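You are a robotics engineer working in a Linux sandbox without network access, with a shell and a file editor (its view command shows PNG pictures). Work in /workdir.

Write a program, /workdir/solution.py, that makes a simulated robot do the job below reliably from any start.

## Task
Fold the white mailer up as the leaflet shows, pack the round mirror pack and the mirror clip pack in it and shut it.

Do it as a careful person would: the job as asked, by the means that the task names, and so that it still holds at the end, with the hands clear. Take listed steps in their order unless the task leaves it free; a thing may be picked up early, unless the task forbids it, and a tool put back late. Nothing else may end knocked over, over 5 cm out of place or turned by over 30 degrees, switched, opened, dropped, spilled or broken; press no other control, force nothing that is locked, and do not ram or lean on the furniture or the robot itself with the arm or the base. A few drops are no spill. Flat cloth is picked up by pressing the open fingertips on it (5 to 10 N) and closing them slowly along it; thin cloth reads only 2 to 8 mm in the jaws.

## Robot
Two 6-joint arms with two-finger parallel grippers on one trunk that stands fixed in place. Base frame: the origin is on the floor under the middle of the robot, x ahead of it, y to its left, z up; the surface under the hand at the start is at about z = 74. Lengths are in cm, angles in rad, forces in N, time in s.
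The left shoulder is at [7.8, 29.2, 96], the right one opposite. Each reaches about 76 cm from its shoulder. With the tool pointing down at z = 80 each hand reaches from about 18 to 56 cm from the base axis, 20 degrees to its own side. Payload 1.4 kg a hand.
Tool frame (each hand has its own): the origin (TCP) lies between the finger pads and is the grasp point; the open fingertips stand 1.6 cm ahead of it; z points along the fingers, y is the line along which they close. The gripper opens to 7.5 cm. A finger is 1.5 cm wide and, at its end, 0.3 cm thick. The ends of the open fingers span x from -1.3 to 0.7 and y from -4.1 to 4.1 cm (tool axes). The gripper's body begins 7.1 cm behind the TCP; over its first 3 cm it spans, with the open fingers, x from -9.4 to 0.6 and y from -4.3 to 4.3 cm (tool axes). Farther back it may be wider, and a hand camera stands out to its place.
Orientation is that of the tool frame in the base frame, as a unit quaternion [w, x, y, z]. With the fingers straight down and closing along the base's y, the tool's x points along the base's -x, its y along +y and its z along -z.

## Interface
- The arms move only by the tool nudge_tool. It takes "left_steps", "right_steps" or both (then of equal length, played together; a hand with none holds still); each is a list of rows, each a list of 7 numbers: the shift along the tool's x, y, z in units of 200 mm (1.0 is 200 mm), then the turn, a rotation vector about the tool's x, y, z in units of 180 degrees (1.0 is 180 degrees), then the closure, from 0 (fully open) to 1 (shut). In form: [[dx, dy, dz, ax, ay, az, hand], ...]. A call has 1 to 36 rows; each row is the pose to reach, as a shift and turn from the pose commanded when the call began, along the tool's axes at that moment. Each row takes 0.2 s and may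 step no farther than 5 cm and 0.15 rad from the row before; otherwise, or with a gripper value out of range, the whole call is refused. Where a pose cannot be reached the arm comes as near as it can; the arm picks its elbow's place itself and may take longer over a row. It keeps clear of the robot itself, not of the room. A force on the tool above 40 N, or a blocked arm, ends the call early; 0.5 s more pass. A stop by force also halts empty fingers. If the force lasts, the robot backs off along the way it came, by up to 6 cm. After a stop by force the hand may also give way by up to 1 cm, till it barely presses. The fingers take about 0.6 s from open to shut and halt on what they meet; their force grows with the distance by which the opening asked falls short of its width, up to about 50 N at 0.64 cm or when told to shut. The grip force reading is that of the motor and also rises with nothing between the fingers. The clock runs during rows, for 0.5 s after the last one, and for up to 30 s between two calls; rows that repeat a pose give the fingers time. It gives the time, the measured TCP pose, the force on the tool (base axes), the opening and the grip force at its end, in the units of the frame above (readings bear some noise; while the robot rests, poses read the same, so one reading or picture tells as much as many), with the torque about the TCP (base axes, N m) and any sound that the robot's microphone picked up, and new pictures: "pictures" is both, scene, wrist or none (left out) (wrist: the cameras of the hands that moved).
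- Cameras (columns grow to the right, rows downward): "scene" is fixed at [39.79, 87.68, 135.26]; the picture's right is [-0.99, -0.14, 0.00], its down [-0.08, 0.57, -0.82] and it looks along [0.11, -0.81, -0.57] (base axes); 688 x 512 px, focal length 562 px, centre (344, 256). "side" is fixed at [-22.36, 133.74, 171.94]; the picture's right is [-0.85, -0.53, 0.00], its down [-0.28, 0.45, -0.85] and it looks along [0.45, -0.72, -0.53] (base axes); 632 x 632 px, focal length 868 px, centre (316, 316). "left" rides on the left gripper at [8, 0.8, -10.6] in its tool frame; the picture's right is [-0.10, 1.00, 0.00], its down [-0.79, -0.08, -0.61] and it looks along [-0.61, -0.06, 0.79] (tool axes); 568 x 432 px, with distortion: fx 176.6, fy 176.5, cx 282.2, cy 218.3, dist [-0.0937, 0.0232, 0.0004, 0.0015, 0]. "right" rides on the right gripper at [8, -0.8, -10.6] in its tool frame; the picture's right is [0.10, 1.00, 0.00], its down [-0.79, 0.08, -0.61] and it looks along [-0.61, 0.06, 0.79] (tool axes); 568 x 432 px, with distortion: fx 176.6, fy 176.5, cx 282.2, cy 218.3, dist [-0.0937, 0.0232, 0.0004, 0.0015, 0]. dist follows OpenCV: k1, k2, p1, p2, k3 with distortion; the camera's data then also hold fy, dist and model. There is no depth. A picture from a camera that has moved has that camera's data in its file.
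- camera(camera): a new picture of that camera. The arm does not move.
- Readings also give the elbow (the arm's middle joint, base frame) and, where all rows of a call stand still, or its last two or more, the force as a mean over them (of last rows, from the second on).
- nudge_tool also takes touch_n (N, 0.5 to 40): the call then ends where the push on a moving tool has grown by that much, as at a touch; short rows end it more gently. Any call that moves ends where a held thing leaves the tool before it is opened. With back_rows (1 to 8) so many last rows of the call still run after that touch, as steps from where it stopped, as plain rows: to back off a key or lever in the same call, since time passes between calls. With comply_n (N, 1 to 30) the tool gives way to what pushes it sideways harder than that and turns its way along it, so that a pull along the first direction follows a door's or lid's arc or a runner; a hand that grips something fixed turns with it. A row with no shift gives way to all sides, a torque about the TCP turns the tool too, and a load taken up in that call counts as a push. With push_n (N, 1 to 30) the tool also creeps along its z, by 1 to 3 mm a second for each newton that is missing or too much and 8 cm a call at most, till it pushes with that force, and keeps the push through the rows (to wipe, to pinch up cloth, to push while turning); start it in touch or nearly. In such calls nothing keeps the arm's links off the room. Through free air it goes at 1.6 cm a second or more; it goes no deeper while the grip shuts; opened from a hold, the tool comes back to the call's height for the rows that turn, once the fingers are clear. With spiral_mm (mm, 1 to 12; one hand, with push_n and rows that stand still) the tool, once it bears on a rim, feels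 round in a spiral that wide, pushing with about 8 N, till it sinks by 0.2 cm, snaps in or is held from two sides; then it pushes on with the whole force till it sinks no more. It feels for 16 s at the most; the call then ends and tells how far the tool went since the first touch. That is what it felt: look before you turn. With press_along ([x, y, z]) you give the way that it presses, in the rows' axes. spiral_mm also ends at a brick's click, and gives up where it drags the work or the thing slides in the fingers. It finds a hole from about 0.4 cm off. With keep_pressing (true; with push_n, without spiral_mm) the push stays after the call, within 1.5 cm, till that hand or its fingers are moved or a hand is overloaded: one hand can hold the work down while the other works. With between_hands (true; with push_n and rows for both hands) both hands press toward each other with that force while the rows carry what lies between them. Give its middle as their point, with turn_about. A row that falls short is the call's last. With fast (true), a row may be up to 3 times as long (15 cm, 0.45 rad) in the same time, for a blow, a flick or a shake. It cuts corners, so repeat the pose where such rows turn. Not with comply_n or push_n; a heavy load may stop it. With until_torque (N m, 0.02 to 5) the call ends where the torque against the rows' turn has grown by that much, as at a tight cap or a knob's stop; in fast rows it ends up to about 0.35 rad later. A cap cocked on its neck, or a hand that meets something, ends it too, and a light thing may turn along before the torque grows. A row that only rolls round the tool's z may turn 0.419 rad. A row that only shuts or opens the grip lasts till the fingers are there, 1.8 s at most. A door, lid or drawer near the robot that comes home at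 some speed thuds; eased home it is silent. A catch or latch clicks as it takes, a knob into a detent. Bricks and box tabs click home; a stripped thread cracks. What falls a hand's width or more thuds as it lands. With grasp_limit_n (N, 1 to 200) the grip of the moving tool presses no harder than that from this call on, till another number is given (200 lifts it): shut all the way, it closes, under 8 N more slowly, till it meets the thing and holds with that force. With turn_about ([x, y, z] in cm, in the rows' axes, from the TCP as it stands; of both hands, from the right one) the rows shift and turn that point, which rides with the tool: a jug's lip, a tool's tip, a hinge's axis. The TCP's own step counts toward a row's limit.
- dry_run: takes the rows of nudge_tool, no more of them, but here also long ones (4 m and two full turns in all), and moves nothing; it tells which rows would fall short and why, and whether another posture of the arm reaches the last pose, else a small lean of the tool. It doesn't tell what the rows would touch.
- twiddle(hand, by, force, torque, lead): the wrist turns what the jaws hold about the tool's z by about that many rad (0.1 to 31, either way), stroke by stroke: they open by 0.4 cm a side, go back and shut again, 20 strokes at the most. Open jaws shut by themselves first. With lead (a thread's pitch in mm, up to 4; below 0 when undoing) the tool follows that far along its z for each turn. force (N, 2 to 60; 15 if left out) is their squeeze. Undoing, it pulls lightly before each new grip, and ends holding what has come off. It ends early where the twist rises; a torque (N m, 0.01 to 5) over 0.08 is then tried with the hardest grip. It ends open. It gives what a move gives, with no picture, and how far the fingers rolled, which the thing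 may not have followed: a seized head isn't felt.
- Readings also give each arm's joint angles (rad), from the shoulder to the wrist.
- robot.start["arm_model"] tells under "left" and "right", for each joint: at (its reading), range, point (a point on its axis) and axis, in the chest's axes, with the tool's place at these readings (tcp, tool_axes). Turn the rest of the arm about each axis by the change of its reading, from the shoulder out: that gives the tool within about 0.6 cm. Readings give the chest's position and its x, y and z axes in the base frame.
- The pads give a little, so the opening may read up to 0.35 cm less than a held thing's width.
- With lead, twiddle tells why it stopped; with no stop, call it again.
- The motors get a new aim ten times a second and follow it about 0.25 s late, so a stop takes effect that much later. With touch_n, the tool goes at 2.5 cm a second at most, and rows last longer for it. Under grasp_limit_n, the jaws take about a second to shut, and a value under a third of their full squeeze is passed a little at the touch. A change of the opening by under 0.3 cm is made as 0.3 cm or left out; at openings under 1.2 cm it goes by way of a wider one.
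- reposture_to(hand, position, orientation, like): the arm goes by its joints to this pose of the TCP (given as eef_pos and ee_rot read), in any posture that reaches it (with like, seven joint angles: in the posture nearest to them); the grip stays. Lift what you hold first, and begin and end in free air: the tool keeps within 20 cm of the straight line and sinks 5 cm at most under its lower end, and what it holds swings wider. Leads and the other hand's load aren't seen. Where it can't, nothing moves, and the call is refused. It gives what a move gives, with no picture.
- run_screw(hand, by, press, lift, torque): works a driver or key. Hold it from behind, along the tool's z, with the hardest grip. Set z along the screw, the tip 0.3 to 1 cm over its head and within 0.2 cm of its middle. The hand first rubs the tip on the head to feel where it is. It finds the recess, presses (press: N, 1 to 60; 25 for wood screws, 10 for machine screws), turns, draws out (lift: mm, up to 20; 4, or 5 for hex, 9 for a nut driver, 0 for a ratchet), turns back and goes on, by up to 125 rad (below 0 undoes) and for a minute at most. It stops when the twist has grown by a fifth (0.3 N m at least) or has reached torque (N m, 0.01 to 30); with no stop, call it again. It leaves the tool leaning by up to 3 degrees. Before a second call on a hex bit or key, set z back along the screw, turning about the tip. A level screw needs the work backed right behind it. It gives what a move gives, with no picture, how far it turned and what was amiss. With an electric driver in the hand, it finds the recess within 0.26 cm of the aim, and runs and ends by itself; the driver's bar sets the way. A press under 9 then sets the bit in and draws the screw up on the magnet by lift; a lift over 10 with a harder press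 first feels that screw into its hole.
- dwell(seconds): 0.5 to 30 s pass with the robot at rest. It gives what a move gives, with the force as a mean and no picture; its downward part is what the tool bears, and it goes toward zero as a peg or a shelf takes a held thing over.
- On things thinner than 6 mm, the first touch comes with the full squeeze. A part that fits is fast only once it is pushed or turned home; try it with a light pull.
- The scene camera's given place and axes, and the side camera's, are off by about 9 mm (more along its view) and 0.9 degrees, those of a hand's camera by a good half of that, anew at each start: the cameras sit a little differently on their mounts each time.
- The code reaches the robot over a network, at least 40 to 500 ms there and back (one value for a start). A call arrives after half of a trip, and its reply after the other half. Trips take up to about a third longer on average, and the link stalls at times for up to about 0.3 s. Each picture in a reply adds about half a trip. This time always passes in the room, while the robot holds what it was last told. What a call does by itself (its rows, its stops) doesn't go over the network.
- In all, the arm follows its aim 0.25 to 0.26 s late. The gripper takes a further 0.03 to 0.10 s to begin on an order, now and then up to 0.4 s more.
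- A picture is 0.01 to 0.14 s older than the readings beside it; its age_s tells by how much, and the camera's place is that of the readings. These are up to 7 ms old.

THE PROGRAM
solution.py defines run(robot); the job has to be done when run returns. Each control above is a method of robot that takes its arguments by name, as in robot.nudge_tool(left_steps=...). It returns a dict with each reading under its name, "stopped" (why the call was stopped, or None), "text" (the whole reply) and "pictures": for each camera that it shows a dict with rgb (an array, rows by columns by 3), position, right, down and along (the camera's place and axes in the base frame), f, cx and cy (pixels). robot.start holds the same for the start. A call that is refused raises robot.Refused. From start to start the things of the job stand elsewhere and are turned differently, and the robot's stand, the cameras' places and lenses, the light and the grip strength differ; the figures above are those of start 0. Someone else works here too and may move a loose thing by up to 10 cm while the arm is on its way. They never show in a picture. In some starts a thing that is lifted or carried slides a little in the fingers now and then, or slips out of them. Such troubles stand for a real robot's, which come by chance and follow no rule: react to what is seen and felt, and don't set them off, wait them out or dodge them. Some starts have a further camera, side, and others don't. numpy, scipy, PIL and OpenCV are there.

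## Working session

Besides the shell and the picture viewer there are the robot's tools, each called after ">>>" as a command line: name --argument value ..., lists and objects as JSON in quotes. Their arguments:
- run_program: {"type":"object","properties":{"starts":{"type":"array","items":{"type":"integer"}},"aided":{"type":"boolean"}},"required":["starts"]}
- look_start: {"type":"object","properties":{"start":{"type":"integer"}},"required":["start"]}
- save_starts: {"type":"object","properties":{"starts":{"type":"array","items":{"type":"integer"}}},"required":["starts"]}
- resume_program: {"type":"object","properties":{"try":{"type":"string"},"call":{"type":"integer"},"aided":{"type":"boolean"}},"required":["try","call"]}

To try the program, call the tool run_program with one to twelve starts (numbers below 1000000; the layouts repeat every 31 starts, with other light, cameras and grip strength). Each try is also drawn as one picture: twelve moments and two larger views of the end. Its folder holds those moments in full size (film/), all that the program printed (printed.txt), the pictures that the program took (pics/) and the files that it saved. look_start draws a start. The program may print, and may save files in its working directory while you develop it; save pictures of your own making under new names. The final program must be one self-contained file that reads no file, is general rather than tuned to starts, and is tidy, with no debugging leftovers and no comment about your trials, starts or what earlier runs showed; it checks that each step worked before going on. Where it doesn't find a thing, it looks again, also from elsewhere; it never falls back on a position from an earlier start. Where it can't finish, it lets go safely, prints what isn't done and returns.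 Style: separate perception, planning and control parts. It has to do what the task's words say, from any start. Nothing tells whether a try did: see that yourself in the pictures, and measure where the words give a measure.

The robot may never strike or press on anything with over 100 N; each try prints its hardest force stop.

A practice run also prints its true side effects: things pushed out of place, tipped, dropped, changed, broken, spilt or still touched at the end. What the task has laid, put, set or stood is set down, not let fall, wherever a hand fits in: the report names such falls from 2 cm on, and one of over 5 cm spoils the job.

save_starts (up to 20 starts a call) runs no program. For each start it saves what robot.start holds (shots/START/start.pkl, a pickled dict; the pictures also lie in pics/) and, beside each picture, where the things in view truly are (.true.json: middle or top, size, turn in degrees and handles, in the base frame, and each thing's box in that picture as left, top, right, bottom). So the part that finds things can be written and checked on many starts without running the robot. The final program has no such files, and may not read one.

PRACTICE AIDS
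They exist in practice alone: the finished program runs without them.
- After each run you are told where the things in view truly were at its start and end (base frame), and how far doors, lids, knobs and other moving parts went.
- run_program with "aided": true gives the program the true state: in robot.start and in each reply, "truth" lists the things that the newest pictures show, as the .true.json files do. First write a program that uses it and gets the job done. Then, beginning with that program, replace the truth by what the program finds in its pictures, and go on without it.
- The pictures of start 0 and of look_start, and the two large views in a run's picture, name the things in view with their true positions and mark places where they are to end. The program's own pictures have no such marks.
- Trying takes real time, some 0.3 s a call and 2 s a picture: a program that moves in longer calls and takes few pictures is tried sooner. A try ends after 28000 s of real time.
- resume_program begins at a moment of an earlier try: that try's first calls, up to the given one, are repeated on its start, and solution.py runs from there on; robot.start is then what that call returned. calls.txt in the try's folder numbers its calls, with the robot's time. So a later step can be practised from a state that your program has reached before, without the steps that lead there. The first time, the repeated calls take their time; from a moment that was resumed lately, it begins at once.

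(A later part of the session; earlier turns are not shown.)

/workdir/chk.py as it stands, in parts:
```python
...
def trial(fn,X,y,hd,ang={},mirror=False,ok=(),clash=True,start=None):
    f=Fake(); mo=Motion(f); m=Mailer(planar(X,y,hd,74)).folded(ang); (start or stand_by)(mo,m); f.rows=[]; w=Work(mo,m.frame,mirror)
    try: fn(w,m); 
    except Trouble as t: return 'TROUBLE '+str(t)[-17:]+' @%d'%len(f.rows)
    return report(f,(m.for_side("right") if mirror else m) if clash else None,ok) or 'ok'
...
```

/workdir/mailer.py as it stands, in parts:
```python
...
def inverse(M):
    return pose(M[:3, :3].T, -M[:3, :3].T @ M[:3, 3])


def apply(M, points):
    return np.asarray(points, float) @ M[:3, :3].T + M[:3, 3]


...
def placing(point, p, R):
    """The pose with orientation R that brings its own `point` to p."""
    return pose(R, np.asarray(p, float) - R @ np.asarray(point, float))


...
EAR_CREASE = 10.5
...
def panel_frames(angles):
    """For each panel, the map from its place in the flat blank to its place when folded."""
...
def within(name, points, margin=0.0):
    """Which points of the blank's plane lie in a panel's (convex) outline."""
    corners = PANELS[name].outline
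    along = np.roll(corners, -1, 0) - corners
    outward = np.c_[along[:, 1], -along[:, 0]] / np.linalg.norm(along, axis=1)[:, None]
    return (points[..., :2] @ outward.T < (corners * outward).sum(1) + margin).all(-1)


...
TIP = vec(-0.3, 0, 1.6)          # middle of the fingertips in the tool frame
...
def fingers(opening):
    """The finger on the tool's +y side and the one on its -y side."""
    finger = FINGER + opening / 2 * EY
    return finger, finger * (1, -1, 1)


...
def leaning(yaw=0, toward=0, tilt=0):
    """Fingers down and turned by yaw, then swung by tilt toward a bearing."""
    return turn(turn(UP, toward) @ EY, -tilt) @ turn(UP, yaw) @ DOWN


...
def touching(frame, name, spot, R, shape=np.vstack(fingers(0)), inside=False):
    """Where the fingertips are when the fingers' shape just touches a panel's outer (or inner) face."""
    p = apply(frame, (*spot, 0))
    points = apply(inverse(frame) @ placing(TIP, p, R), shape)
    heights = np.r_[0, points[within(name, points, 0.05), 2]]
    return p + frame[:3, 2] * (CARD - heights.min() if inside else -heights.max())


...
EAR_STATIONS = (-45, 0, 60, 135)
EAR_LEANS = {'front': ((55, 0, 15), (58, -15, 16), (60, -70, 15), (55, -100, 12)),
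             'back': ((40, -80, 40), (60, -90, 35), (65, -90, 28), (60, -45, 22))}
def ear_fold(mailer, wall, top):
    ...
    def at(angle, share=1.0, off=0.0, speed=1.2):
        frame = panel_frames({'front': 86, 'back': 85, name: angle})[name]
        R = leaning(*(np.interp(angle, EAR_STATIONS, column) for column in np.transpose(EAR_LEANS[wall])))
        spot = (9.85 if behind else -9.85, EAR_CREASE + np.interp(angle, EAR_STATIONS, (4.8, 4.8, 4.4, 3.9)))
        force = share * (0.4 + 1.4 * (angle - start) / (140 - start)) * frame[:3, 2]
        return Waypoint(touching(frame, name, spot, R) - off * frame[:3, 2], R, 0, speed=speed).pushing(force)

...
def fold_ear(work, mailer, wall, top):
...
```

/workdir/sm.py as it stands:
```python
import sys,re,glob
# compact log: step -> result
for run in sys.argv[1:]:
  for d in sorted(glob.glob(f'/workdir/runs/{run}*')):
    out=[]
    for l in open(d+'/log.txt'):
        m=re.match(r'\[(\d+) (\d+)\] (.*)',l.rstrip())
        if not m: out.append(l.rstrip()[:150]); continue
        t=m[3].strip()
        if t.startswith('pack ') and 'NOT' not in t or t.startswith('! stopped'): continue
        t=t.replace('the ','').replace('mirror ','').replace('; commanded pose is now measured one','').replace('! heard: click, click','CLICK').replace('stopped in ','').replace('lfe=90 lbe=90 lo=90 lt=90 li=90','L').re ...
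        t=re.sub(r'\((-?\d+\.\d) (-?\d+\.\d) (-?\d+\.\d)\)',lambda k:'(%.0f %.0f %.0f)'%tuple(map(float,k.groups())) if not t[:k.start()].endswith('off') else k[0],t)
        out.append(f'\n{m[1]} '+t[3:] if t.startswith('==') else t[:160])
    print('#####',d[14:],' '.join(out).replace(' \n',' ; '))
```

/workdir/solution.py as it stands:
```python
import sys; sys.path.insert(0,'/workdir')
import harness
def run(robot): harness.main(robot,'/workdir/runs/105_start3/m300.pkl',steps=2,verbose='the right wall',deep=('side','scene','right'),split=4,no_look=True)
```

```bash
cd /workdir; cat src/5_job.py
```

```text
# ======================================================================================
# The job
# ======================================================================================

# A skill gets the hands, the mailer as its side sees it and the number of earlier tries.
# The outcome gives the angles at which the creases are expected to come to rest.
Step = namedtuple('Step', 'name station side skill outcome')
MOST_TRIES = 6
SIDE_WALL = {f'left {panel}': 90 for panel in ('outer', 'top', 'inner', 'front ear', 'back ear')}


def wall_steps(mailer, edge):
    """The front and the back wall can be overfolded only while their ears stand out."""
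    if mailer['back'] < 10 and mailer['left wing'] < 11:
        yield Step('lifting a wing', 'back', 'left', lambda w, m, n: lift_flap(w, WING_FLAP, n), {'left wing': 16})
    if mailer['back'] < 74:
        yield Step('raising the back wall', 'back', 'left', lambda w, m, n: raise_back_wall(w, m, 158),
                   {'back': 83, 'lid': -27, 'left wing': 15, 'left back ear': -41, 'right back ear': -41})
    if mailer['front'] < LIFTED and not front_overhangs(edge):
        yield Step('lifting the front wall', 'front', 'left', lambda w, m, n: lift_flap(w, FRONT_FLAP, n), {'front': 11})
    if mailer['front'] < 76:
        yield Step('raising the front wall', 'front' if front_overhangs(edge) else 'sweep', 'left',
                   lambda w, m, n: raise_front_wall(w, m, 155 + 3 * n), {'front': 90, 'left front ear': -42, 'right front ear': -42})
    if mailer['front'] > 89:
        yield Step('easing the front wall', 'tray', 'left', lambda w, m, n: ease_front_wall(w, 79 - 3 * n), {'front': 84})


def tray_steps(mailer, edge, latched, tries):
    """The steps still needed to make a tray of the blank, in the leaflet's order."""
    open_sides = [side for side in HANDS if side not in latched]
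    if not any(tries[f'folding the {name}'] and mailer[name] > 40 for name in CREASES if name.endswith('ear')):
        yield from wall_steps(mailer, edge)
    for side in open_sides:
        for wall in ('front', 'back'):
            if mailer[f'{side} {wall} ear'] < 75 and mailer[f'{side} outer'] < 20:
                yield Step(f'folding the {side} {wall} ear', 'tray', side,
                           lambda w, m, n, wall=wall: fold_ear(w, m, wall, 135 + 4 * n), {f'left {wall} ear': 84})
    for side in open_sides:
        outer, bend = mailer[f'{side} outer'], bend_of(mailer.for_side(side))
        if outer + bend < 6:
            yield Step(f'lifting the {side} wall', 'tray', side, lambda w, m, n: lift_flap(w, INNER_FLAP, n),
                       {'left inner': 13})
        if outer < 20 and bend > 40:
            yield Step(f'raising the {side} wall', 'tray', side, lambda w, m, n: raise_outer_wall(w, m),
                       {'left outer': 42})
        if outer + bend < 48:
            yield Step(f'raising the {side} wall', 'tray', side, lambda w, m, n: raise_side_wall(w, m),
                       {'left outer': 48, 'left top': 3, 'left inner': 14})
        for wall in ('back', 'front'):
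            if not latched and outer < 65 and mailer[wall] < 87 and tries[f'righting the {wall} wall'] <= tries[f'closing the {side} wall']:
                yield Step(f'righting the {wall} wall', 'tray', side, lambda w, m, n, wall=wall: right_wall(w, m, wall), {wall: 90})
        yield Step(f'closing the {side} wall', 'tray', side, lambda w, m, n, side=side: close_side_wall(w, m, n) and latched.add(side),
                   {'front': 89, 'back': 89, **SIDE_WALL})
    if not tries['pressing the side walls home']:
        yield Step('pressing the side walls home', 'tray', 'left', lambda w, m, n: press_side_walls(w, HANDS), {})


def lid_steps(mailer):
    """The steps still needed to shut the packed tray."""
    if rise_of(mailer) < 6:
        return
    for side in HANDS:
        if mailer[f'{side} wing'] < 42:
            yield Step(f'creasing the {side} wing', 'lid flaps', side,
                       lambda w, m, n: crease_by_handle(w, wing_crease(m), 12, 4), {'left wing': 57, 'lid': -20})
        if mailer[f'{side} wing'] < 88:
            yield Step(f'folding the {side} wing', 'lid flaps', side,
                       lambda w, m, n: flatten_wing(w, m, 172 + 2 * n), {'left wing': 97, 'lid': -17})
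    if mailer['tuck'] < 42:
        yield Step('creasing the tuck flap', 'tuck', 'left',
                   lambda w, m, n: crease_by_handle(w, tuck_crease(m, 92), 40, 20), {'tuck': 54})
    if rise_of(mailer) > 82:
        yield Step('lowering the lid', 'shut', 'left', lambda w, m, n: lower_lid(w, m, 47 - 6 * n), {'lid': 16, 'back': 91})
    yield Step('shutting the lid', 'shut' if rise_of(mailer) > 60 else 'half shut', 'left', lambda w, m, n: shut_lid(w, m, 124 + 2 * n),
               {'lid': 91, 'back': 91, 'tuck': 89})


class Job:
    def __init__(self, robot):
        self.motion = Motion(robot)
        self.first_views = [self.motion.view(name, robot.start['pictures'][name]) for name in HANDS]
        self.table, self.edge, self.mailer = TABLE, 0, None
        self.packs = {}                 # where each pack was last seen
        self.latched = set()            # the sides whose tabs have clicked home
        self.tries = Counter()
        self.stages = [('finding the mailer', self.survey), ('making room', self.make_room),
                       ('folding the tray', self.fold_tray), ('packing', self.pack), ('shutting the lid', self.shut)]

    def run(self):
        try:
            while self.stages:
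                self.stages[0][1]()
                self.stages.pop(0)
            print('The mailer is folded, packed and shut.')
        except (GiveUp, Trouble) as reason:
            print(f'Gave up ({reason}). Not done: {", ".join(name for name, _ in self.stages)}.')
            self.back_out()

    # ---- Moving about and looking ----------------------------------------------------------

    def on_table(self, side='left'):
        return Work(self.motion, planar(0, 0, 0, self.table), side == 'right')

    def at_mailer(self, side='left'):
        return Work(self.motion, self.mailer.frame, side == 'right')

    def stand_by(self, *offset):
        x, y = np.clip(self.mailer.frame[:2, 3], (34, -8), (44, 8))
        waypoint = STANDBY.but(*offset)
        Work(self.motion, planar(x, y, 0, self.table)).move(waypoint, waypoint.but(0, -2 * waypoint.p[1], 0), hold=2)

    def back_out(self):
        """Lets go of the card, draws the hands straight back and lifts them; a hand that holds the card down goes last."""
        for hand in sorted(self.motion.hands.values(), key=lambda hand: hand.opening < 0.1):
            work = self.on_table(hand.name)
            hand.stay()
            try:
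                work.move(Waypoint(opening=0 if hand.opening < 0.1 else 3.5 if hand.opening < 1 else SPAN), hold=4)
                if work.tip('left')[2] < 15 or work.aim('left')[2, 2] > -0.7:
                    work.move(work.first_reachable('left', [by(*(-7 * work.aim('left')[:3, 2] + lift * UP), speed=1.5)
                                                            for lift in (0, 2, -2, 4)] + [by(0, 0, 5)]))
                work.move(by(0, 0, max(0.1, 15 - work.tip('left')[2])))
                self.motion.anchor(hand.name)
            except Trouble as trouble:
                print(f'The {hand.name} hand could not back out: {trouble}')

    def attempt(self, name, action):
        """Runs an action, counts the try, and backs out of it if it goes wrong; tells whether it ran through."""
        if self.tries[name] >= MOST_TRIES:
            raise GiveUp(f'{name} failed {MOST_TRIES} times')
        self.tries[name] += 1
        try:
            action()
            return True
        except Trouble as trouble:
            print(f'Trouble with {name}: {trouble}')
            self.back_out()
            return False

    def look(self, outcome=None):
        """Brings the mailer's place and angles up to date."""
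        for offset in (ZERO, (0, 3, 7), (-2, -3, 3)):
            self.stand_by(*offset)
            for name in HANDS:
                self.motion.anchor(name)
            if self.observe([self.motion.view(name) for name in HANDS], outcome or {}):
                return
        raise GiveUp('the mailer is lost from sight')

    def observe(self, views, outcome):
        fixed = {crease: angle for side in self.latched for crease, angle in for_side(SIDE_WALL, side).items()}
        if len(self.latched) == 2:
            fixed['front'] = 89
        for view in views:
            view.table_edge = self.edge
        seen = track(views, self.mailer.folded(fixed), outcome, fixed)
        self.mailer = seen or self.mailer
        return seen is not None

    # ---- Finding the mailer --------------------------------------------------------------------

    def survey(self):
        """Finds the flat blank, calibrates the arms on it and finds the table's edge."""
        hands, views = self.motion.hands, self.first_views
        for _ in range(4):
            postures = {name: hand.q for name, hand in hands.items()}
            self.on_table().move(ASIDE, ASIDE.but(0, -2 * ASIDE.p[1], 0))
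            blank = guess_blank(views)
            sightings = self.calibration_tour(blank) if blank else []
            if len(sightings) > len(CALIBRATION_TOUR) + 2:
                self.mailer, misses = calibrate({name: hand.arm for name, hand in hands.items()}, sightings, blank)
                if max(misses[-1], np.percentile(misses, 75)) < 0.5:
                    for name, view in zip(HANDS, views):
                        view.camera = hands[name].arm.camera(postures[name])
                    self.table, self.edge = self.mailer.frame[2, 3], find_table_edge(views, self.mailer)
                    return
            self.on_table().move(OVERVIEW, OVERVIEW.but(0, -2 * OVERVIEW.p[1], 0), hold=2)
            views = [self.motion.view(name) for name in HANDS]
        raise GiveUp('the flat mailer was not found')

    def calibration_tour(self, blank):
        """Each hand looks at the flat blank from several poses; a last look shows whether it has stayed put."""
        sightings = []
        centre = planar(*np.clip(blank.frame[:2, 3], (36, -2), (39, 5)), 0, self.table)
        for name, tour in (('left', CALIBRATION_TOUR), ('right', CALIBRATION_TOUR), ('left', CALIBRATION_TOUR[:1])):
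            work = Work(self.motion, centre, name == 'right')
            for waypoint in tour:
                if work.reaches('left', [waypoint]):
                    work.move(waypoint, hold=3)
                    camera = sight_blank(self.motion.view(name), blank)
                    if camera is not None:
                        sightings.append((name, self.motion.hands[name].q, camera))
            self.on_table(name).move(ASIDE)
        return sightings

    # ---- The packs -----------------------------------------------------------------------------

    def side_for(self, pack):
        y = self.packs[pack][1, 3]
        return 'left' if y > 8 else 'right' if y < -8 else pack.hand

    def see_pack(self, pack, views):
        sighting = find_pack(views, pack, self.mailer)
        if sighting is not None:
            self.packs[pack] = sighting.frame
        return sighting is not None

    def search_pack(self, pack):
        for side in (pack.hand, OTHER[pack.hand]):
            for waypoint in SEARCH_TOUR:
                self.on_table(side).move(waypoint, hold=2)
                found = self.see_pack(pack, [self.motion.view(side)])
                if found:
                    break
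            self.on_table(side).move(ASIDE)
            if found:
                return
        raise GiveUp(f'the {pack.name} was not found')

    def take(self, pack):
        """Hovers over a pack until it is seen where it was expected, and grasps it.

        Gives the side, the pack's yaw as the jaws hold it and the tool's axes, as that side sees them."""
        for _ in range(4):
            side = self.side_for(pack)
            work, before = self.on_table(side), self.packs[pack]
            p, yaw, R = choose_grasp(work, pack, before)
            work.move([hovering(p, R).but(0, 0, 5), hovering(p, R)], hold=2)
            if not self.see_pack(pack, [self.motion.view(side)]):
                work.move(by(0, 0, 6))
                self.search_pack(pack)
            elif gap(before, self.packs[pack])[0] < 1.5:
                p, yaw, R = choose_grasp(work, pack, self.packs[pack])
                work.move(hovering(p, R))
                grasp_pack(work, pack, p, R)
                return side, yaw, R
        raise Trouble(f'the {pack.name} keeps moving')

    def carry(self, pack, goal, height):
        """Brings a pack to a frame and looks at it there."""
        side, yaw, R = self.take(pack)
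        work = self.on_table(side)
        seat = work.local(goal)
        carry_pack(work, pack, seat[:3, 3], turn(UP, wrap(heading_of(seat) + 70, 180) - 70 - yaw) @ R, height)
        self.packs[pack] = goal
        seen = self.see_pack(pack, [self.motion.view(side)])
        work.move([by(0, 0, 5), ASIDE])
        if not seen:
            self.search_pack(pack)

    def park(self, pack, taken):
        side = self.side_for(pack)
        self.on_table(side).move(ASIDE, hold=2)
        ground = free_ground([self.motion.view(side)], self.table, self.edge)
        spot = parking_spot(ground, taken, self.packs[pack][:2, 3], self.motion.hands[side].arm.points[1])
        if spot is None:
            raise GiveUp(f'there is no free place for the {pack.name}')
        self.carry(pack, planar(*spot, -20 * SIGN[side], self.table), 2)

    def make_room(self):
        """Moves the packs out of the area in which the mailer will be folded."""
        stations = plan_stations(self.edge)
        taken = work_area([self.mailer.frame] + [stations[name].frame(self.table) for name in ('back', 'front', 'tray')])
        wider = cv2.dilate(taken.astype(np.uint8), np.ones((7, 7), np.uint8)) > 0
        for pack in PACKS:
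            self.search_pack(pack)
            while taken[cell_of(self.packs[pack][:2, 3])]:
                self.attempt(f'moving the {pack.name} aside', lambda: self.park(pack, wider))

    def pack(self):
        for pack in PACKS:
            set_down = False
            while not (set_down and is_packed(pack, self.packs[pack], self.mailer)):
                self.bring_to('tray')
                self.search_pack(pack)
                self.on_table(OTHER[self.side_for(pack)]).move(ASIDE)
                seat = self.mailer.frame @ planar(*PACK_SEATS[pack.name], 90, CARD)
                set_down = self.attempt(f'packing the {pack.name}', lambda: self.carry(pack, seat, 10))
                self.look()

    # ---- The mailer ----------------------------------------------------------------------------

    def bring_to(self, name):
        station = plan_stations(self.edge)[name]
        frame = station.frame(self.table)
        while not station.holds(self.mailer):
            if self.mailer['front'] > 60:
                self.on_table('right').move(ASIDE)
                self.attempt(f'moving the mailer for {name}', lambda: tow(self.at_mailer(), frame))
            else:
                self.attempt(f'moving the mailer for {name}', lambda: drag(self.at_mailer(), self.mailer, frame))
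            self.mailer = Mailer(frame, self.mailer.angles)
            self.look()
        self.tries[f'moving the mailer for {name}'] = 0

    def work_through(self, steps):
        """Does the first step that the mailer's state calls for and looks again, until none is left."""
        self.look()
        while (step := next(steps(), None)) is not None:
            self.bring_to(step.station)
            again = self.tries[step.name]
            self.attempt(step.name, lambda: step.skill(self.at_mailer(step.side), self.mailer.for_side(step.side), again))
            self.look(for_side(step.outcome, step.side))

    def fold_tray(self):
        self.work_through(lambda: tray_steps(self.mailer, self.edge, self.latched, self.tries))

    def shut(self):
        self.work_through(lambda: lid_steps(self.mailer))


def run(robot):
    Job(robot).run()
```

```bash
cd /workdir; cat res.sh; cat lg.sh; cat harness.py; python sm.py 105 | head -120 | cut -c1-220
```

```text
#!/bin/bash
# res.sh run call "options"
cat > /workdir/solution.py <<F
import sys; sys.path.insert(0,'/workdir')
import harness
def run(robot): harness.main(robot,$( [ "$1" = 0 ] && echo None || echo "'$(ls /workdir/runs/$1*/m$2.pkl)'" ),$3)
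F
#!/bin/bash
# lg.sh [n-th last run] [width] 
d=$(ls -d /workdir/runs/* | tail -${1:-1} | head -1); echo $d; cat $d/log.txt | cut -c1-${2:-200}
"""dev harness: logs, truth override, dataset, resume"""
import sys; sys.path.insert(0,'/workdir')
import mailer as M
from mailer import *
import pickle,time,traceback,builtins
NAMES={'front wall':'front','back wall':'back','lid':'lid','tuck flap':'tuck'}
for s_ in HANDS:
    for a,b in (('front ear','front ear'),('back ear','back ear'),('lid wing','wing'),('outer wall','outer'),('wall top','top'),('inner wall','inner')): NAMES[f'{s_} {a}']=f'{s_} {b}'
PIV={'left outer':(0,10.83),'right outer':(0,-10.83),'front':(-6.65,0),'back':(6.65,0)}
SH={c:''.join(w[0] for w in c.split()) for c in CREASES}; SH.update({'left top':'lt','right top':'rt','tuck':'tk'})
def show(m,fresh=CREASES): return '(%.1f %.1f %.1f) '%(*m.frame[:2,3],heading_of(m.frame))+' '.join(f'{SH[c]}={m[c]:.0f}' for c in fresh if fresh is not CREASES or abs(m[c])>1.5)
def changed(a,b): return [c for c in CREASES if abs(a[c]-b[c])>2.5]
class Rec:
    def __init__(s,robot): s.robot=robot; s.start=robot.start; s.Refused=robot.Refused; s.n=0; s.truth={}; s.pics={}; s.last=robot.start; s.seen(robot.start); s.f=open('log.txt','w')
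    def log(s,*a):
        np.set_printoptions(precision=2,suppress=True,linewidth=200); s.f.write(f'[{s.n} {s.last["t"]:.0f}] '+' '.join(map(str,a))+'\n'); s.f.flush()
    def seen(s,r):
        for x in r.get('truth') or []: s.truth[NAMES.get(x['name'].replace('white mailer ',''),x['name'])]=x
        s.pics.update(r.get('pictures') or {})
    def __getattr__(s,k):
        if k.startswith('__'): raise AttributeError(k)
        def f(**a):
            s.n+=1
            try: r=getattr(s.robot,k)(**a)
            except s.Refused as e: s.log('REFUSED',k,e); raise
            if 't' in r and 'left_eef_pos' in r: s.last=r
            s.seen(r)
            for l in r['text'].splitlines():
                if l.startswith('heard') or 'reach' in l or 'left the' in l: s.log('  !',l[:200])
            if r.get('stopped'): s.log('  STOP',r['stopped'][:200])
            return r
        return f
class Dev(Job):
    use_truth=False; stop_at=None; verbose=None; deep=None; current=''; inside=False; steps=999; cams=('side','scene')
    def __init__(s,robot,state=None,**opt):
        s.rec=Rec(robot); s.aided=bool(robot.start.get('truth')); s.true=None; s.k=0; s.__dict__.update(opt); M.print=lambda *a:(s.rec.log('PRINT',*a),builtins.print(*a))
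        if state is None: super().__init__(s.rec)
        else:
            d=pickle.load(open(state,'rb')); s.motion=Motion.__new__(Motion); s.motion.__dict__.update(d.pop('motion')); s.motion.robot=s.rec; [h.__dict__.setdefault('anchored',True) for h in s.motion.hands.values()]; s.rec.n=d.pop('n'); st=d.pop('stages'); s.latched=set(opt.get('latched',())); s.__dict__.update(d); s.stages=[(a,getattr(s,b)) for a,b in st]
        s.log=s.rec.log
    def mark(s,tag=''):
        d={k:v for k,v in s.__dict__.items() if k not in('rec','log','first_views','motion','stages','use_truth','stop_at','verbose','deep','steps','aided','cams','no_look','split','after')}; d['motion']={k:v for k,v in s.motion.__dict__.items() if k!='robot'}
        d['stages']=[(a,b.__name__) for a,b in s.stages]; d['n']=s.rec.n; pickle.dump(d,open(f'm{s.rec.n}.pkl','wb'))
    def truth(s,cams=None,outcome={}):
        if not s.aided: return None
        for c in (s.cams if cams is None else cams):
            if c in s.rec.start['pictures'] or c=='scene' or s.__dict__.get('has_side'): s.rec.camera(camera=c)
        t=s.rec.truth; m=t.get('white mailer'); old=s.true
        if m is None: return old
        A=[(0,0)]+[v for k,v in PIV.items() if k in t]; P=[m['centre'][:2]]+[t[k]['pivot'][:2] for k in PIV if k in t]; a=np.radians(m['yaw']+90); A=np.array(A); P=np.array(P)
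        if len(A)>2: a0=A-A.mean(0); p0=P-P.mean(0); a=np.arctan2((a0[:,0]*p0[:,1]-a0[:,1]*p0[:,0]).sum(),(a0*p0).sum())
        a=np.degrees(a); c=P.mean(0)-turn(UP,a)[:2,:2]@A.mean(0); ang={c_:(t[c_]['now'] if c_ in t else outcome.get(c_,old[c_] if old else 0.)) for c_ in CREASES}
        fresh=[c_ for c_ in CREASES if c_ in t]; Rm=turn(UP,a)
        def slope(k): v=Rm.T@np.array(t[k]['axis'])*SIGN[k.split()[0]]; return v
        for wall,sg in (('front',-1),('back',1)):
            ks=[k for k in (f'left {wall} ear',f'right {wall} ear') if k in t]
            if wall not in t and ks: v=slope(ks[0]); ang[wall]=np.degrees(np.arctan2(sg*v[2],v[0])); fresh.append(wall)
        ks=[k for k in ('left wing','right wing') if k in t]
        if 'lid' not in t and ks: v=slope(ks[0]); ang['lid']=wrap(np.degrees(np.arctan2(v[2],v[0]))-ang['back']); fresh.append('lid')
        s.true=Mailer(s.__dict__.get('C',np.eye(4))@planar(*c,a,74),ang); s.tilt=m['tilt']; s.fresh=fresh; return s.true
    def record(s,kind,views,**extra):
        s.k+=1; V=[dict(picture={**v.picture,'rgb':cv2.imencode('.png',v.picture['rgb'])[1]},camera=v.camera.copy(),solids=v.solids) for v in views]; extra['edge']=s.edge
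        pickle.dump(dict(kind=kind,views=V,true=s.true,fresh=getattr(s,'fresh',[]),mailer=s.mailer,**extra),open(f'{kind}{s.rec.n:04d}.pkl','wb'))
    def survey(s):
        s.has_side='side' in s.rec.start['pictures']; t0=time.time(); super().survey(); s.rec.truth={}; t=s.truth(); s.C=s.mailer.frame@inverse(t.frame) if t else np.eye(4); s.log('SURVEY',show(s.mailer),'z %.2f edge %.1f'%(s.table,s.edge),'true',t and show(t),'%.0fs'%(time.time()-t0)); s.mark()
    def observe(s,views,outcome):
        t=s.truth(outcome=outcome); s.record('look',views,outcome=outcome); before=s.mailer; t0=time.time()
        ok=super().observe(views,outcome); m=s.mailer; o=[show(m,changed(before,m)) if ok else 'LOST']
        if t:
            E=inverse(t.frame)@m.frame; bad=[f'{SH[c]}={t[c]:.0f}' for c in s.fresh if abs(m[c]-t[c])>4.5 and c[-3:] not in('top','ner')]+[f'{h[0]}bend={b:.0f}' for h in HANDS for a,b in [[x[h+' top']+x[h+' inner'] for x in (m,t)]] if abs(a-b)>5 and h+' top' in s.fresh]
            if np.linalg.norm(E[:2,3])>0.35 or abs(heading_of(E))>1: bad.append('off(%.1f %.1f %.1f)'%(*E[:2,3],heading_of(E)))
            if s.tilt: bad.append('TILT %d'%s.tilt)
            if bad: o+=['| TRUE',*bad]
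        s.log('  ',*o,'%.0fs'%(time.time()-t0) if time.time()-t0>6 else ''); s.mark(); return ok
    def look(s,*a,**k):
        if s.steps<=0 and s.__dict__.get('no_look'): raise SystemExit
        if s.__dict__.pop('skip',False): return
        s.rec.truth={}; super().look(*a,**k)
    def attempt(s,name,action):
        if s.stop_at and s.stop_at in name: raise SystemExit
        s.steps-=1; s.current=name
        if s.steps<0: raise SystemExit
        s.log('==',name,s.tries[name] or ''); s.inside=True; r=super().attempt(name,action); s.inside=False; return r
    def see_pack(s,pack,views):
        s.record('pack',views,pack=pack,truth=s.rec.truth.get(pack.name)); r=super().see_pack(pack,views); t=s.rec.truth.get(pack.name)
        s.log('  pack',pack.name[:6],*((s.packs[pack][:3,3],round(heading_of(s.packs[pack])%180)) if r else ('NOT SEEN',)),*(('true',apply(s.C,t['centre']),t['yaw']%180,t['tilt']) if t else ())); return r
_init=View.__init__
def init(s,picture,camera,solids): _init(s,picture,camera,solids); s.picture=picture; s.solids=solids
View.__init__=init
_cal=M.calibrate
def cal(arms,sightings,blank):
    r=_cal(arms,sightings,blank); JOB[0].log('calibration',len(sightings),'median %.2f p75 %.2f max %.2f last %.2f'%(np.median(r[1]),np.percentile(r[1],75),max(r[1]),r[1][-1])); return r
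M.calibrate=cal
_move=Work.move
def move(s,left=None,right=None,hold=1,grip=None):
    j=JOB[0] if JOB else None
    if j and j.__dict__.get('split') and j.verbose in j.current and j.inside and isinstance(left,list) and len(left)>=j.split and (right is None or isinstance(right,list) and len(right)==len(left)):
        for i in range(len(left)): move(s,left[i],right and right[i],hold if i==len(left)-1 else 0,grip)
        return
    try: _move(s,left,right,hold,grip)
    finally:
        j=JOB[0] if JOB else None
        if j and j.verbose and j.verbose in j.current and j.inside and s.motion.robot.n>j.__dict__.get('after',0):
            o=[]
            for role,r in zip(HANDS,(left,right)):
                if r is not None:
                    h=s.hands[role]; F=(s.flip@inverse(s.frame))[:3,:3]@np.array(j.rec.last[h.name+'_wrist_force']); tip=s.tip(role); rot=np.degrees(to_rotvec(s.local(h.pose)[:3,:3]@s.aim(role)[:3,:3].T))
                    o+=[role[0],tip.round(1),'err',(tip-apply(s.aim(role),TIP)).round(1),*(('rot',rot.round()) if np.abs(rot).max()>1.5 else ()),'F',F.round(),'o',h.opening]
            if j.deep:
                keep=j.true; j.rec.truth={}; t=j.truth(j.deep); o+=['>>',show(t,[c for c in j.fresh if abs(t[c]-keep[c])>0.5])[0 if gap(t.frame,keep.frame)[0]>0.15 or gap(t.frame,keep.frame)[1]>0.01 else show(t,[]).index(')')+1:]]
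            j.log('    .',*o)
Work.move=move; JOB=[]
def load(path):
    d=pickle.load(open(path,'rb')); d['V']=lambda: [View({**v['picture'],'rgb':cv2.imdecode(v['picture']['rgb'],1)},v['camera'].copy(),v['solids']) for v in d['views']]; return d
def main(robot,state=None,**opt):
    j=Dev(robot,state,**opt); JOB.append(j)
    try: j.run()
    except SystemExit: pass
    except Exception: j.log(traceback.format_exc()); raise
    j.log('END')
##### 105_start2 calibration 17 median 0.14 p75 0.17 max 0.37 last 0.12 SURVEY (33 -2 -14)  z 74.02 edge 17.0 true (34 -2 -13)  52s ; 46 moving clip pack aside (33 -2 -14) ; 65 mv back (35 6 -3) ; 77 lifting a wing (34 6
##### 105_start3 calibration 17 median 0.12 p75 0.14 max 0.30 last 0.13 SURVEY (36 -5 -28)  z 74.02 edge 21.0 true (38 -5 -27)  62s ; 43 moving round pack aside ; 60 moving clip pack aside (36 -5 -28) ; 79 mv back (35 5 
##### 105_start4 calibration 17 median 0.12 p75 0.18 max 0.32 last 0.14 SURVEY (40 10 28)  z 74.01 edge 23.0 true (39 11 28)  56s ; 43 moving round pack aside ; 60 moving clip pack aside (40 10 28) ; 81 mv back (37 7 12)
##### 105_start5 calibration 17 median 0.13 p75 0.21 max 0.33 last 0.13 SURVEY (31 -2 -18)  z 74.04 edge 17.0 true (32 -1 -16)  54s ; 43 moving round pack aside ; 60 moving clip pack aside (31 -2 -18) ; 79 mv back (34 5 
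##### 105_start6 calibration 17 median 0.17 p75 0.25 max 0.37 last 0.18 SURVEY (32 14 -29)  z 74.02 edge 0.0 true (32 14 -29)  55s ; 46 moving clip pack aside (32 14 -29) ; 65 mv back (34 7 -7) ; 78 mv back 1 (34 7 -4) ;
##### 105_start9 calibration 17 median 0.16 p75 0.21 max 0.47 last 0.10 SURVEY (36 17 36)  z 74.00 edge 19.0 true (39 17 35)  57s ; 43 moving round pack aside ; 60 moving clip pack aside (35 17 36) l=4 rfe=-3 rbe=-3 ; 79
```

```bash
cd /workdir; for s in 2 3 4 5 6 9; do echo "## $s"; grep -n -A1 -E "== (easing the front|folding the left front ear|raising the front wall|folding the right front ear)" runs/105_start$s/log.txt | grep -v '^--' | cut -c1-150; done
```

```text
## 2
21:[137 315] == raising the front wall 
22-[149 374]    (40.0 1.4 -0.7) f=95 lfe=-40 rfe=-42 
23:[149 374] == easing the front wall 
24-[157 398]    (40.0 1.4 -0.8) f=86 rfe=-39 
25:[157 398] == folding the left front ear 
26-[167 440]    (40.2 1.2 -1.7) f=93 lfe=-1 | TRUE lfe=5 
27:[167 440] == easing the front wall 1
28-[175 463]    (40.2 1.3 -1.5) f=84 | TRUE lfe=5 
29:[175 463] == folding the left front ear 1
30-[185 504]    (40.1 1.3 -1.7) lfe=85 
33:[196 549] == folding the right front ear 
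34-[206 591]    (40.2 1.4 -1.4) rfe=83 
## 3
24:[156 408] == raising the front wall 
25-[168 472]    (40.0 1.7 -0.8) f=95 lfe=-41 rfe=-42 
26:[168 472] == easing the front wall 
27-[176 500]    (40.0 1.7 -0.9) f=87 
28:[176 500] == folding the left front ear 
29-[186 546]    (40.5 0.9 -2.9) f=94 lfe=-1 | TRUE lfe=5 
30:[186 546] == easing the front wall 1
31-[194 573]    (40.5 0.9 -2.9) f=84 | TRUE lfe=5 
32:[194 573] == folding the left front ear 1
33-[204 619]    (40.5 0.8 -3.0) lfe=85 
36:[215 669] == folding the right front ear 
37-[225 716]    (40.5 1.1 -2.8) rfe=82 
## 4
31:[185 429] == raising the front wall 
32-[197 491]    (40.4 1.0 0.3) f=95 lfe=-40 lbe=-40 rfe=-40 
33:[197 491] == easing the front wall 
34-[205 516]    (40.4 1.0 0.3) f=84 
35:[205 516] == folding the left front ear 
36-[215 560]    (40.4 0.9 -0.2) lfe=83 
39:[226 608] == folding the right front ear 
40-[236 653]    (40.4 1.0 0.1) rfe=83 
## 5
24:[153 340] == raising the front wall 
25-[165 399]    (39.6 1.8 0.1) f=95 lfe=-40 rfe=-41 
26:[165 399] == easing the front wall 
27-[173 423]    (39.6 1.8 0.2) f=88 
28:[173 423] == folding the left front ear 
29-[183 466]    (39.6 1.7 -0.0) f=83 lfe=83 rfe=-40 
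32:[194 512] == folding the right front ear 
33-[204 554]    (39.6 1.9 0.1) rfe=84 
## 6
23:[152 381] == raising the front wall 
24-[164 441]    (39.2 2.2 -0.9) f=95 lfe=-40 rfe=-41 
25:[164 441] == easing the front wall 
26-[172 466]    (39.2 2.1 -0.8) f=86 
27:[172 466] == folding the left front ear 
28-[182 508]    (39.2 2.1 -1.1) f=83 lfe=82 
31:[193 555] == folding the right front ear 
32-[203 598]    (39.1 2.3 -0.9) rfe=85 
## 9
26:[183 393] == raising the front wall 
27-[195 452]    (39.9 1.7 -0.4) f=95 lfe=-38 rfe=-40 
28:[195 452] == easing the front wall 
29-[203 477]    (39.9 1.6 -0.4) f=85 
30:[203 477] == folding the left front ear 
31-[213 520]    (40.5 1.0 -2.9) f=95 lfe=4 
32:[213 520] == easing the front wall 1
33-[221 543]    (40.5 1.1 -2.7) f=83 
34:[221 543] == folding the left front ear 1
35-[231 586]    (40.8 0.6 -3.9) lfe=86 
38:[242 631] == folding the right front ear 
39-[252 675]    (40.8 0.8 -3.7) rfe=84 | TRUE lw=18 l=-30 
```

```bash
cd /workdir; cat > t21.py <<'E'
from mailer import *
np.set_printoptions(precision=2,suppress=True)
def show(leans,x):
  for angle in (-40,-20,0,15,30,60,100,135):
    name='left front ear'
    frame = panel_frames({'front': 88, 'back': 85, name: angle})[name]
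    R = leaning(*(np.interp(angle, EAR_STATIONS, column) for column in np.transpose(leans)))
    spot=(x, EAR_CREASE + np.interp(angle, EAR_STATIONS, (4.8, 4.8, 4.4, 3.9)))
    p=touching(frame,name,spot,R)
    pts=apply(inverse(frame)@placing(TIP,p,R),np.vstack(fingers(0)))
    pts=pts[within(name,pts,0.05)]
    i=np.argsort(-pts[:,2]); top=pts[pts[:,0]<-12.3]
    print(angle,p,'contact',pts[i[0]],'gap at top edge',-top[:,2].max() if len(top) else None)
show(EAR_LEANS['front'],-9.85); print(); show(EAR_LEANS['front'],-8.4)
E
python t21.py; cat chk.py | head -60; cat t17.py | head -40
```

```text
-40 [-11.21  13.03   3.19] contact [-11.7   15.36   0.  ] gap at top edge 2.079757578485683
-20 [-9.97 14.44  3.24] contact [-11.66  16.01   0.  ] gap at top edge 1.6923378077750606
0 [-7.9  15.3   3.31] contact [-11.07  16.31  -0.  ] gap at top edge 0.9205269194444499
15 [-6.37 15.26  3.36] contact [-10.97  16.51   0.  ] gap at top edge 0.6189144392078254
30 [-4.91 14.74  3.41] contact [-11.41  16.57   0.  ] gap at top edge 0.023594078282507258
60 [-3.34 13.36  3.47] contact [-10.04  14.41  -0.  ] gap at top edge 0.41482904750747557
100 [-2.53 10.7   3.5 ] contact [-10.04  14.62  -0.  ] gap at top edge 0.4548417069613409
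135 [-3.35  8.4   3.47] contact [-9.99 14.23  0.  ] gap at top edge 0.30285008893550075

-40 [-11.81  12.49   1.72] contact [-11.95  15.49  -0.  ] gap at top edge 1.0076153833192025
-20 [-10.39  14.27   1.77] contact [-11.33  16.33  -0.  ] gap at top edge 2.1639029112271095
0 [-8.08 15.3   1.85] contact [-11.23  16.63  -0.  ] gap at top edge 1.4910825277563384
15 [-6.33 15.26  1.91] contact [-11.11  16.46  -0.  ] gap at top edge 0.6150383863223804
30 [-4.88 14.76  1.96] contact [-11.57  16.33  -0.  ] gap at top edge 0.6885899885285061
60 [-3.28 13.36  2.02] contact [-8.59 14.41  0.  ] gap at top edge 1.1708298138593887
100 [-2.48 10.7   2.05] contact [-8.59 14.62  0.  ] gap at top edge 0.9494878505560892
135 [-3.3   8.4   2.02] contact [-8.54 14.23  0.  ] gap at top edge 0.48456014229680133
"""offline kinematic checker for mailer.py"""
from mailer import *
import pickle,sys
ST=pickle.load(open('/workdir/shots/1/start.pkl','rb'))
APART=3.5
class Fake:
    class Refused(Exception): pass
    def __init__(s):
        s.start=ST; s.rows=[]; s.H={h:Hand(h,ST) for h in HANDS}; s.cmd={h:s.H[h].command for h in HANDS}; s.q={h:s.H[h].q for h in HANDS}; s.op={h:7.5 for h in HANDS}; s.tag=''; s.tq=dict(s.q)
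    def reply(s):
        r=dict(text='',stopped=None)
        for h in HANDS:
            C=s.H[h].arm.chain(s.tq[h])[0]; x,y,z,w=Rotation.from_matrix(C[:3,:3]).as_quat(); o=s.op[h]
            r.update({h+'_eef_pos':C[:3,3],h+'_ee_rot':[w,x,y,z],h+'_joint angles':np.insert(s.tq[h],2,0),h+'_opening':6.2 if abs(o-4.9)<.01 else max(o,.24)})
        return r
    def nudge_tool(s,left_steps=None,right_steps=None,**k):
        base=dict(s.cmd); S={h:x for h,x in zip(HANDS,(left_steps,right_steps)) if x}
        for i in range(len(next(iter(S.values())))):
            for h,x in S.items():
                r=np.array(x[i]); s.cmd[h]=base[h]@pose(from_rotvec(r[3:6]*np.pi),r[:3]*20); s.op[h]=7.5*(1-r[6]); s.q[h]=s.H[h].arm.solve(s.cmd[h],s.q[h],true=False)[0]
            for h in S: s.tq[h]=s.H[h].arm.solve(s.T[h][i],s.tq[h],true=False)[0]
            s.rows.append((dict(s.q),dict(s.op),dict(s.tq),tuple(S),s.tag))
        return s.reply()
    def dwell(s,**k): return s.reply()
    reposture_to=dwell
_play=Motion.play
def play(s,hands,rows,o):
    s.robot.T={h.name:[r.targets[k].pose for r in rows] for k,h in enumerate(hands)}; return _play(s,hands,rows,o)
Motion.play=play
def cloud(arm,h,q,op):
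    M,J,_=arm.chain(q); c=.8*SIGN[h]
    cyl=np.array([(-4.4+3.2*np.cos(t),3.2*np.sin(t),z) for t in np.arange(0,6.28,.6) for z in np.arange(-10,-23,-2.)])
    f=fingers(op); G={'f':np.vstack(f)[::2],'body':block((-9.4,.6,-4.3,4.3,-7.1),(-9.4,.6,-4.3,4.3,-10.1),(6,6,2)),'wrist':cyl,
      'cam':np.r_[block((7,10.5,c-1.4,c+1.4,-10),(7,10.5,c-1.4,c+1.4,-13.5),(2,2,3)),block((-2,8,-.7,.7,-12),(-2,8,-.7,.7,-13.5),(6,2,2))]}
    P=apply(M,np.vstack(list(G.values()))); N=np.concatenate([[n]*len(v) for n,v in G.items()])
    u=J[4]-apply(M,[-4.35,0,-16.7]); u/=np.linalg.norm(u); L=np.r_[np.linspace(J[4],J[4]+3*u,3),np.linspace(J[4],J[3],4),np.linspace(J[3],J[2],10)]
    return np.r_[P,L],np.r_[N,['link']*len(L)],np.r_[np.zeros(len(P)),[3.3]*len(L)],np.linalg.norm(J[3]-J[1])
def pdist(P,A):
    Bv=np.roll(A,-1,0)-A; d=P[:,None,:2]-A; t=np.clip((d*Bv).sum(2)/(Bv*Bv).sum(1),0,1); e=np.linalg.norm(d-t[...,None]*Bv,axis=2).min(1)
    e[((d[...,0]*Bv[:,1]-d[...,1]*Bv[:,0])<0).all(1)]=0
    return np.hypot(e,np.maximum(np.abs(P[:,2]-.15)-.15,0))
def report(f,mailer=None,ok=(),every=2,lim=.7):
    from scipy.spatial.distance import cdist
    out={}; lo=lambda k,v: out.__setitem__(k,min(out.get(k,99),v))
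    for q,op,cmd,moved,tag in f.rows[::-every][::-1]:
        C={h:cloud(f.H[h].arm,h,q[h],op[h]) for h in HANDS}
        for h in moved:
            A=f.H[h].arm; m=np.degrees(np.minimum(q[h]-A.low,A.high-q[h])); P,N,r,ext=C[h]
            if m.min()<6: lo(f'{h[0]}J{m.argmin()}',m.min())
            pl=np.maximum(P[:,0]-r-16.5,P[:,2]-r-85).min()
            if pl<.5: lo(h[0]+'plate',pl)
            P,N,r,ext=cloud(A,h,cmd[h],op[h])
            if ext>49.3: lo(h[0]+'EXT',50-ext)
            tb=(P[:,2]-r-74)[N!='f'].min()
            if tb<1: lo(h[0]+'table',tb)
            m_=tag if isinstance(tag,Mailer) else mailer
            if m_ is not None:
                for n,F in zip(PANELS,world_frames(m_)):
                    if abs(F[2,2])>.999 and abs(F[2,3]-74)<.05: continue
                    d=pdist(apply(inverse(F),P),PANELS[n].outline)-r
from chk import *
import mailer as M, inspect, itertools, chk; chk.APART=9
src_edge=inspect.getsource(M.front_edge); src_raise=inspect.getsource(M.raise_front_wall)
def variant(y,spot,lean,tip,hl=33):
    exec(src_edge.replace('out, 3.5,',f'out, {y},').replace('(22, 22, 20,',f'({tip}, {tip}, 20,').replace('astride(-EX, 33',f'astride(-EX, {hl}'),M.__dict__)
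    exec(src_raise.replace('(2, -7.8), leaning(90, 85, 25)',f'{spot}, leaning{lean}'),M.__dict__)
    print(y,spot,lean,tip,hl)
    for P in ((39.3,2.7,4),(41.7,-0.7,-4)):
        print('    ',P,trial(lambda w,m:M.raise_front_wall(w,m,155),*P,{**W1,'front':9},ok=('front',)))
for v in eval(sys.argv[1]): variant(*v)
```

```bash
cd /workdir; sed -n 60,100p chk.py; cat > t21.py <<'E'
from chk import *
import mailer as M, inspect
np.set_printoptions(precision=2,suppress=True)
def show(leans,x):
  for angle in (-40,-20,0,15,30,60):
    name='left front ear'
    frame = panel_frames({'front': 88, 'back': 85, name: angle})[name]
    R = leaning(*(np.interp(angle, EAR_STATIONS, column) for column in np.transpose(leans)))
    spot=(x, EAR_CREASE + np.interp(angle, EAR_STATIONS, (4.8, 4.8, 4.4, 3.9)))
    p=touching(frame,name,spot,R)
    pts=apply(inverse(frame)@placing(TIP,p,R),np.vstack(fingers(0)))
    pts=pts[within(name,pts,0.05)]
    i=np.argsort(-pts[:,2]); top=pts[pts[:,0]<-11]
    print('   ',angle,p,'contact',pts[i[0]],'gap high',(-top[:,2].max()).round(2) if len(top) else None)
src=inspect.getsource(M.ear_fold)
A={'back':85,'lid':-28,'left wing':16,'left back ear':-40,'right back ear':-40,'front':86,'left front ear':-40,'right front ear':-40}
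for leans,x in eval(sys.argv[1]):
    print(leans,x); show(leans,x)
    M.EAR_LEANS['front']=leans; exec(src.replace('else -9.85',f'else {x}'),M.__dict__)
    for P in ((38.1,2.5,5),(38.1,-2.5,-5),(41.5,-2.5,5),(41.5,2.5,-5)):
        print('    ',P,trial(lambda w,m:M.fold_ear(w,m,'front',135),*P,A,ok=('left front ear',)))
E
OMP_NUM_THREADS=1 python t21.py "[(((55, 0, 15), (58, -15, 16), (60, -70, 15), (55, -100, 12)),-9.85),(((65, 20, 28), (65, -5, 28), (60, -65, 20), (55, -100, 12)),-8.8),(((90, 20, 28), (80, -5, 28), (60, -65, 20), (55, -100, 12)),-8.8)]"
```

```text
                    d=pdist(apply(inverse(F),P),PANELS[n].outline)-r
                    for k in set(N[d<lim]):
                        if not any(o in n or o==h[0]+k for o in ok if k=='f' or o==h[0]+k): lo(f'{h[0]}{k}:{n}',d[N==k].min())
        a,b=C['left'],C['right']; d=(cdist(a[0][::2],b[0][::2])-a[2][::2,None]-b[2][None,::2]).min()
        if d<APART: lo('apart',d)
    return ' '.join(f'{k}={v:.1f}' for k,v in out.items()).replace('left ','l').replace('right ','r').replace('front ear','fe').replace('back ear','be')
def trial(fn,X,y,hd,ang={},mirror=False,ok=(),clash=True,start=None):
    f=Fake(); mo=Motion(f); m=Mailer(planar(X,y,hd,74)).folded(ang); (start or stand_by)(mo,m); f.rows=[]; w=Work(mo,m.frame,mirror)
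    try: fn(w,m); 
    except Trouble as t: return 'TROUBLE '+str(t)[-17:]+' @%d'%len(f.rows)
    return report(f,(m.for_side("right") if mirror else m) if clash else None,ok) or 'ok'
def stand_by(mo,m):
    w=Work(mo,planar(*m.frame[:2,3],0,74)); w.move(Waypoint(vec(-6,20,17),pointing(0,75),0),Waypoint(vec(-6,-20,17),pointing(0,75),0))
W1={'back':83,'lid':-27,'left wing':15,'left back ear':-41,'right back ear':-41}
W2={**W1,'front':84,'left front ear':-42,'right front ear':-42}
W3={**W2,**{f'{s} {w} ear':85 for s in HANDS for w in('front','back')}}
TRAY={**W3,'front':89,'back':89,**{f'{s} {w}':90 for s in HANDS for w in('outer','top','inner','front ear','back ear')}}
((55, 0, 15), (58, -15, 16), (60, -70, 15), (55, -100, 12)) -9.85
    -40 [-11.21  13.03   3.19] contact [-11.7   15.36   0.  ] gap high -0.0
    -20 [-9.97 14.44  3.24] contact [-11.66  16.01   0.  ] gap high -0.0
    0 [-7.9  15.3   3.31] contact [-11.07  16.31  -0.  ] gap high 0.0
    15 [-6.37 15.26  3.36] contact [-10.97  16.51   0.  ] gap high 0.02
    30 [-4.91 14.74  3.41] contact [-11.41  16.57   0.  ] gap high -0.0
    60 [-3.34 13.36  3.47] contact [-10.04  14.41  -0.  ] gap high 0.0
     (38.1, 2.5, 5) ok
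     (38.1, -2.5, -5) ok
     (41.5, -2.5, 5) ok
     (41.5, 2.5, -5) ok
((65, 20, 28), (65, -5, 28), (60, -65, 20), (55, -100, 12)) -8.8
    -40 [-10.89  13.26   2.15] contact [-11.56  15.85  -0.  ] gap high 0.0
    -20 [-9.5 14.6  2.2] contact [-11.45  16.48   0.  ] gap high -0.0
    0 [-7.45 15.3   2.27] contact [-10.17  16.43   0.  ] gap high 0.15
    15 [-6.05 15.18  2.32] contact [-8.95 15.88 -0.  ] gap high 0.27
    30 [-4.82 14.71  2.37] contact [-8.96 14.37  0.  ] gap high 0.27
    60 [-3.29 13.35  2.42] contact [-9.04 14.41  0.  ] gap high 0.19
     (38.1, 2.5, 5) lJ5=1.5 lplate=-1.6
     (38.1, -2.5, -5) lplate=-1.7
     (41.5, -2.5, 5) TROUBLE  left arm's reach @32
     (41.5, 2.5, -5) ok
((90, 20, 28), (80, -5, 28), (60, -65, 20), (55, -100, 12)) -8.8
    -40 [-10.67  13.46   2.16] contact [-10.74  16.48  -0.  ] gap high 0.21
    -20 [-9.09 14.75  2.22] contact [-10.1   16.49  -0.  ] gap high 0.13
    0 [-7.26 15.3   2.28] contact [-8.96 15.99  0.  ] gap high 0.35
    15 [-5.92 15.15  2.33] contact [-8.89 15.95 -0.  ] gap high 0.34
    30 [-4.89 14.75  2.36] contact [-9.   14.42  0.  ] gap high 0.27
    60 [-3.29 13.35  2.42] contact [-9.04 14.41  0.  ] gap high 0.19
     (38.1, 2.5, 5) TROUBLE  left arm's reach @32
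     (38.1, -2.5, -5) TROUBLE  left arm's reach @30
     (41.5, -2.5, 5) TROUBLE  left arm's reach @32
     (41.5, 2.5, -5) lJ5=2.0
```

```bash
cd /workdir; ./res.sh 105_start9 203 "steps=1,verbose='front ear',deep=('side','scene'),split=4,no_look=True,skip=True"
```

```text
(no output)
```

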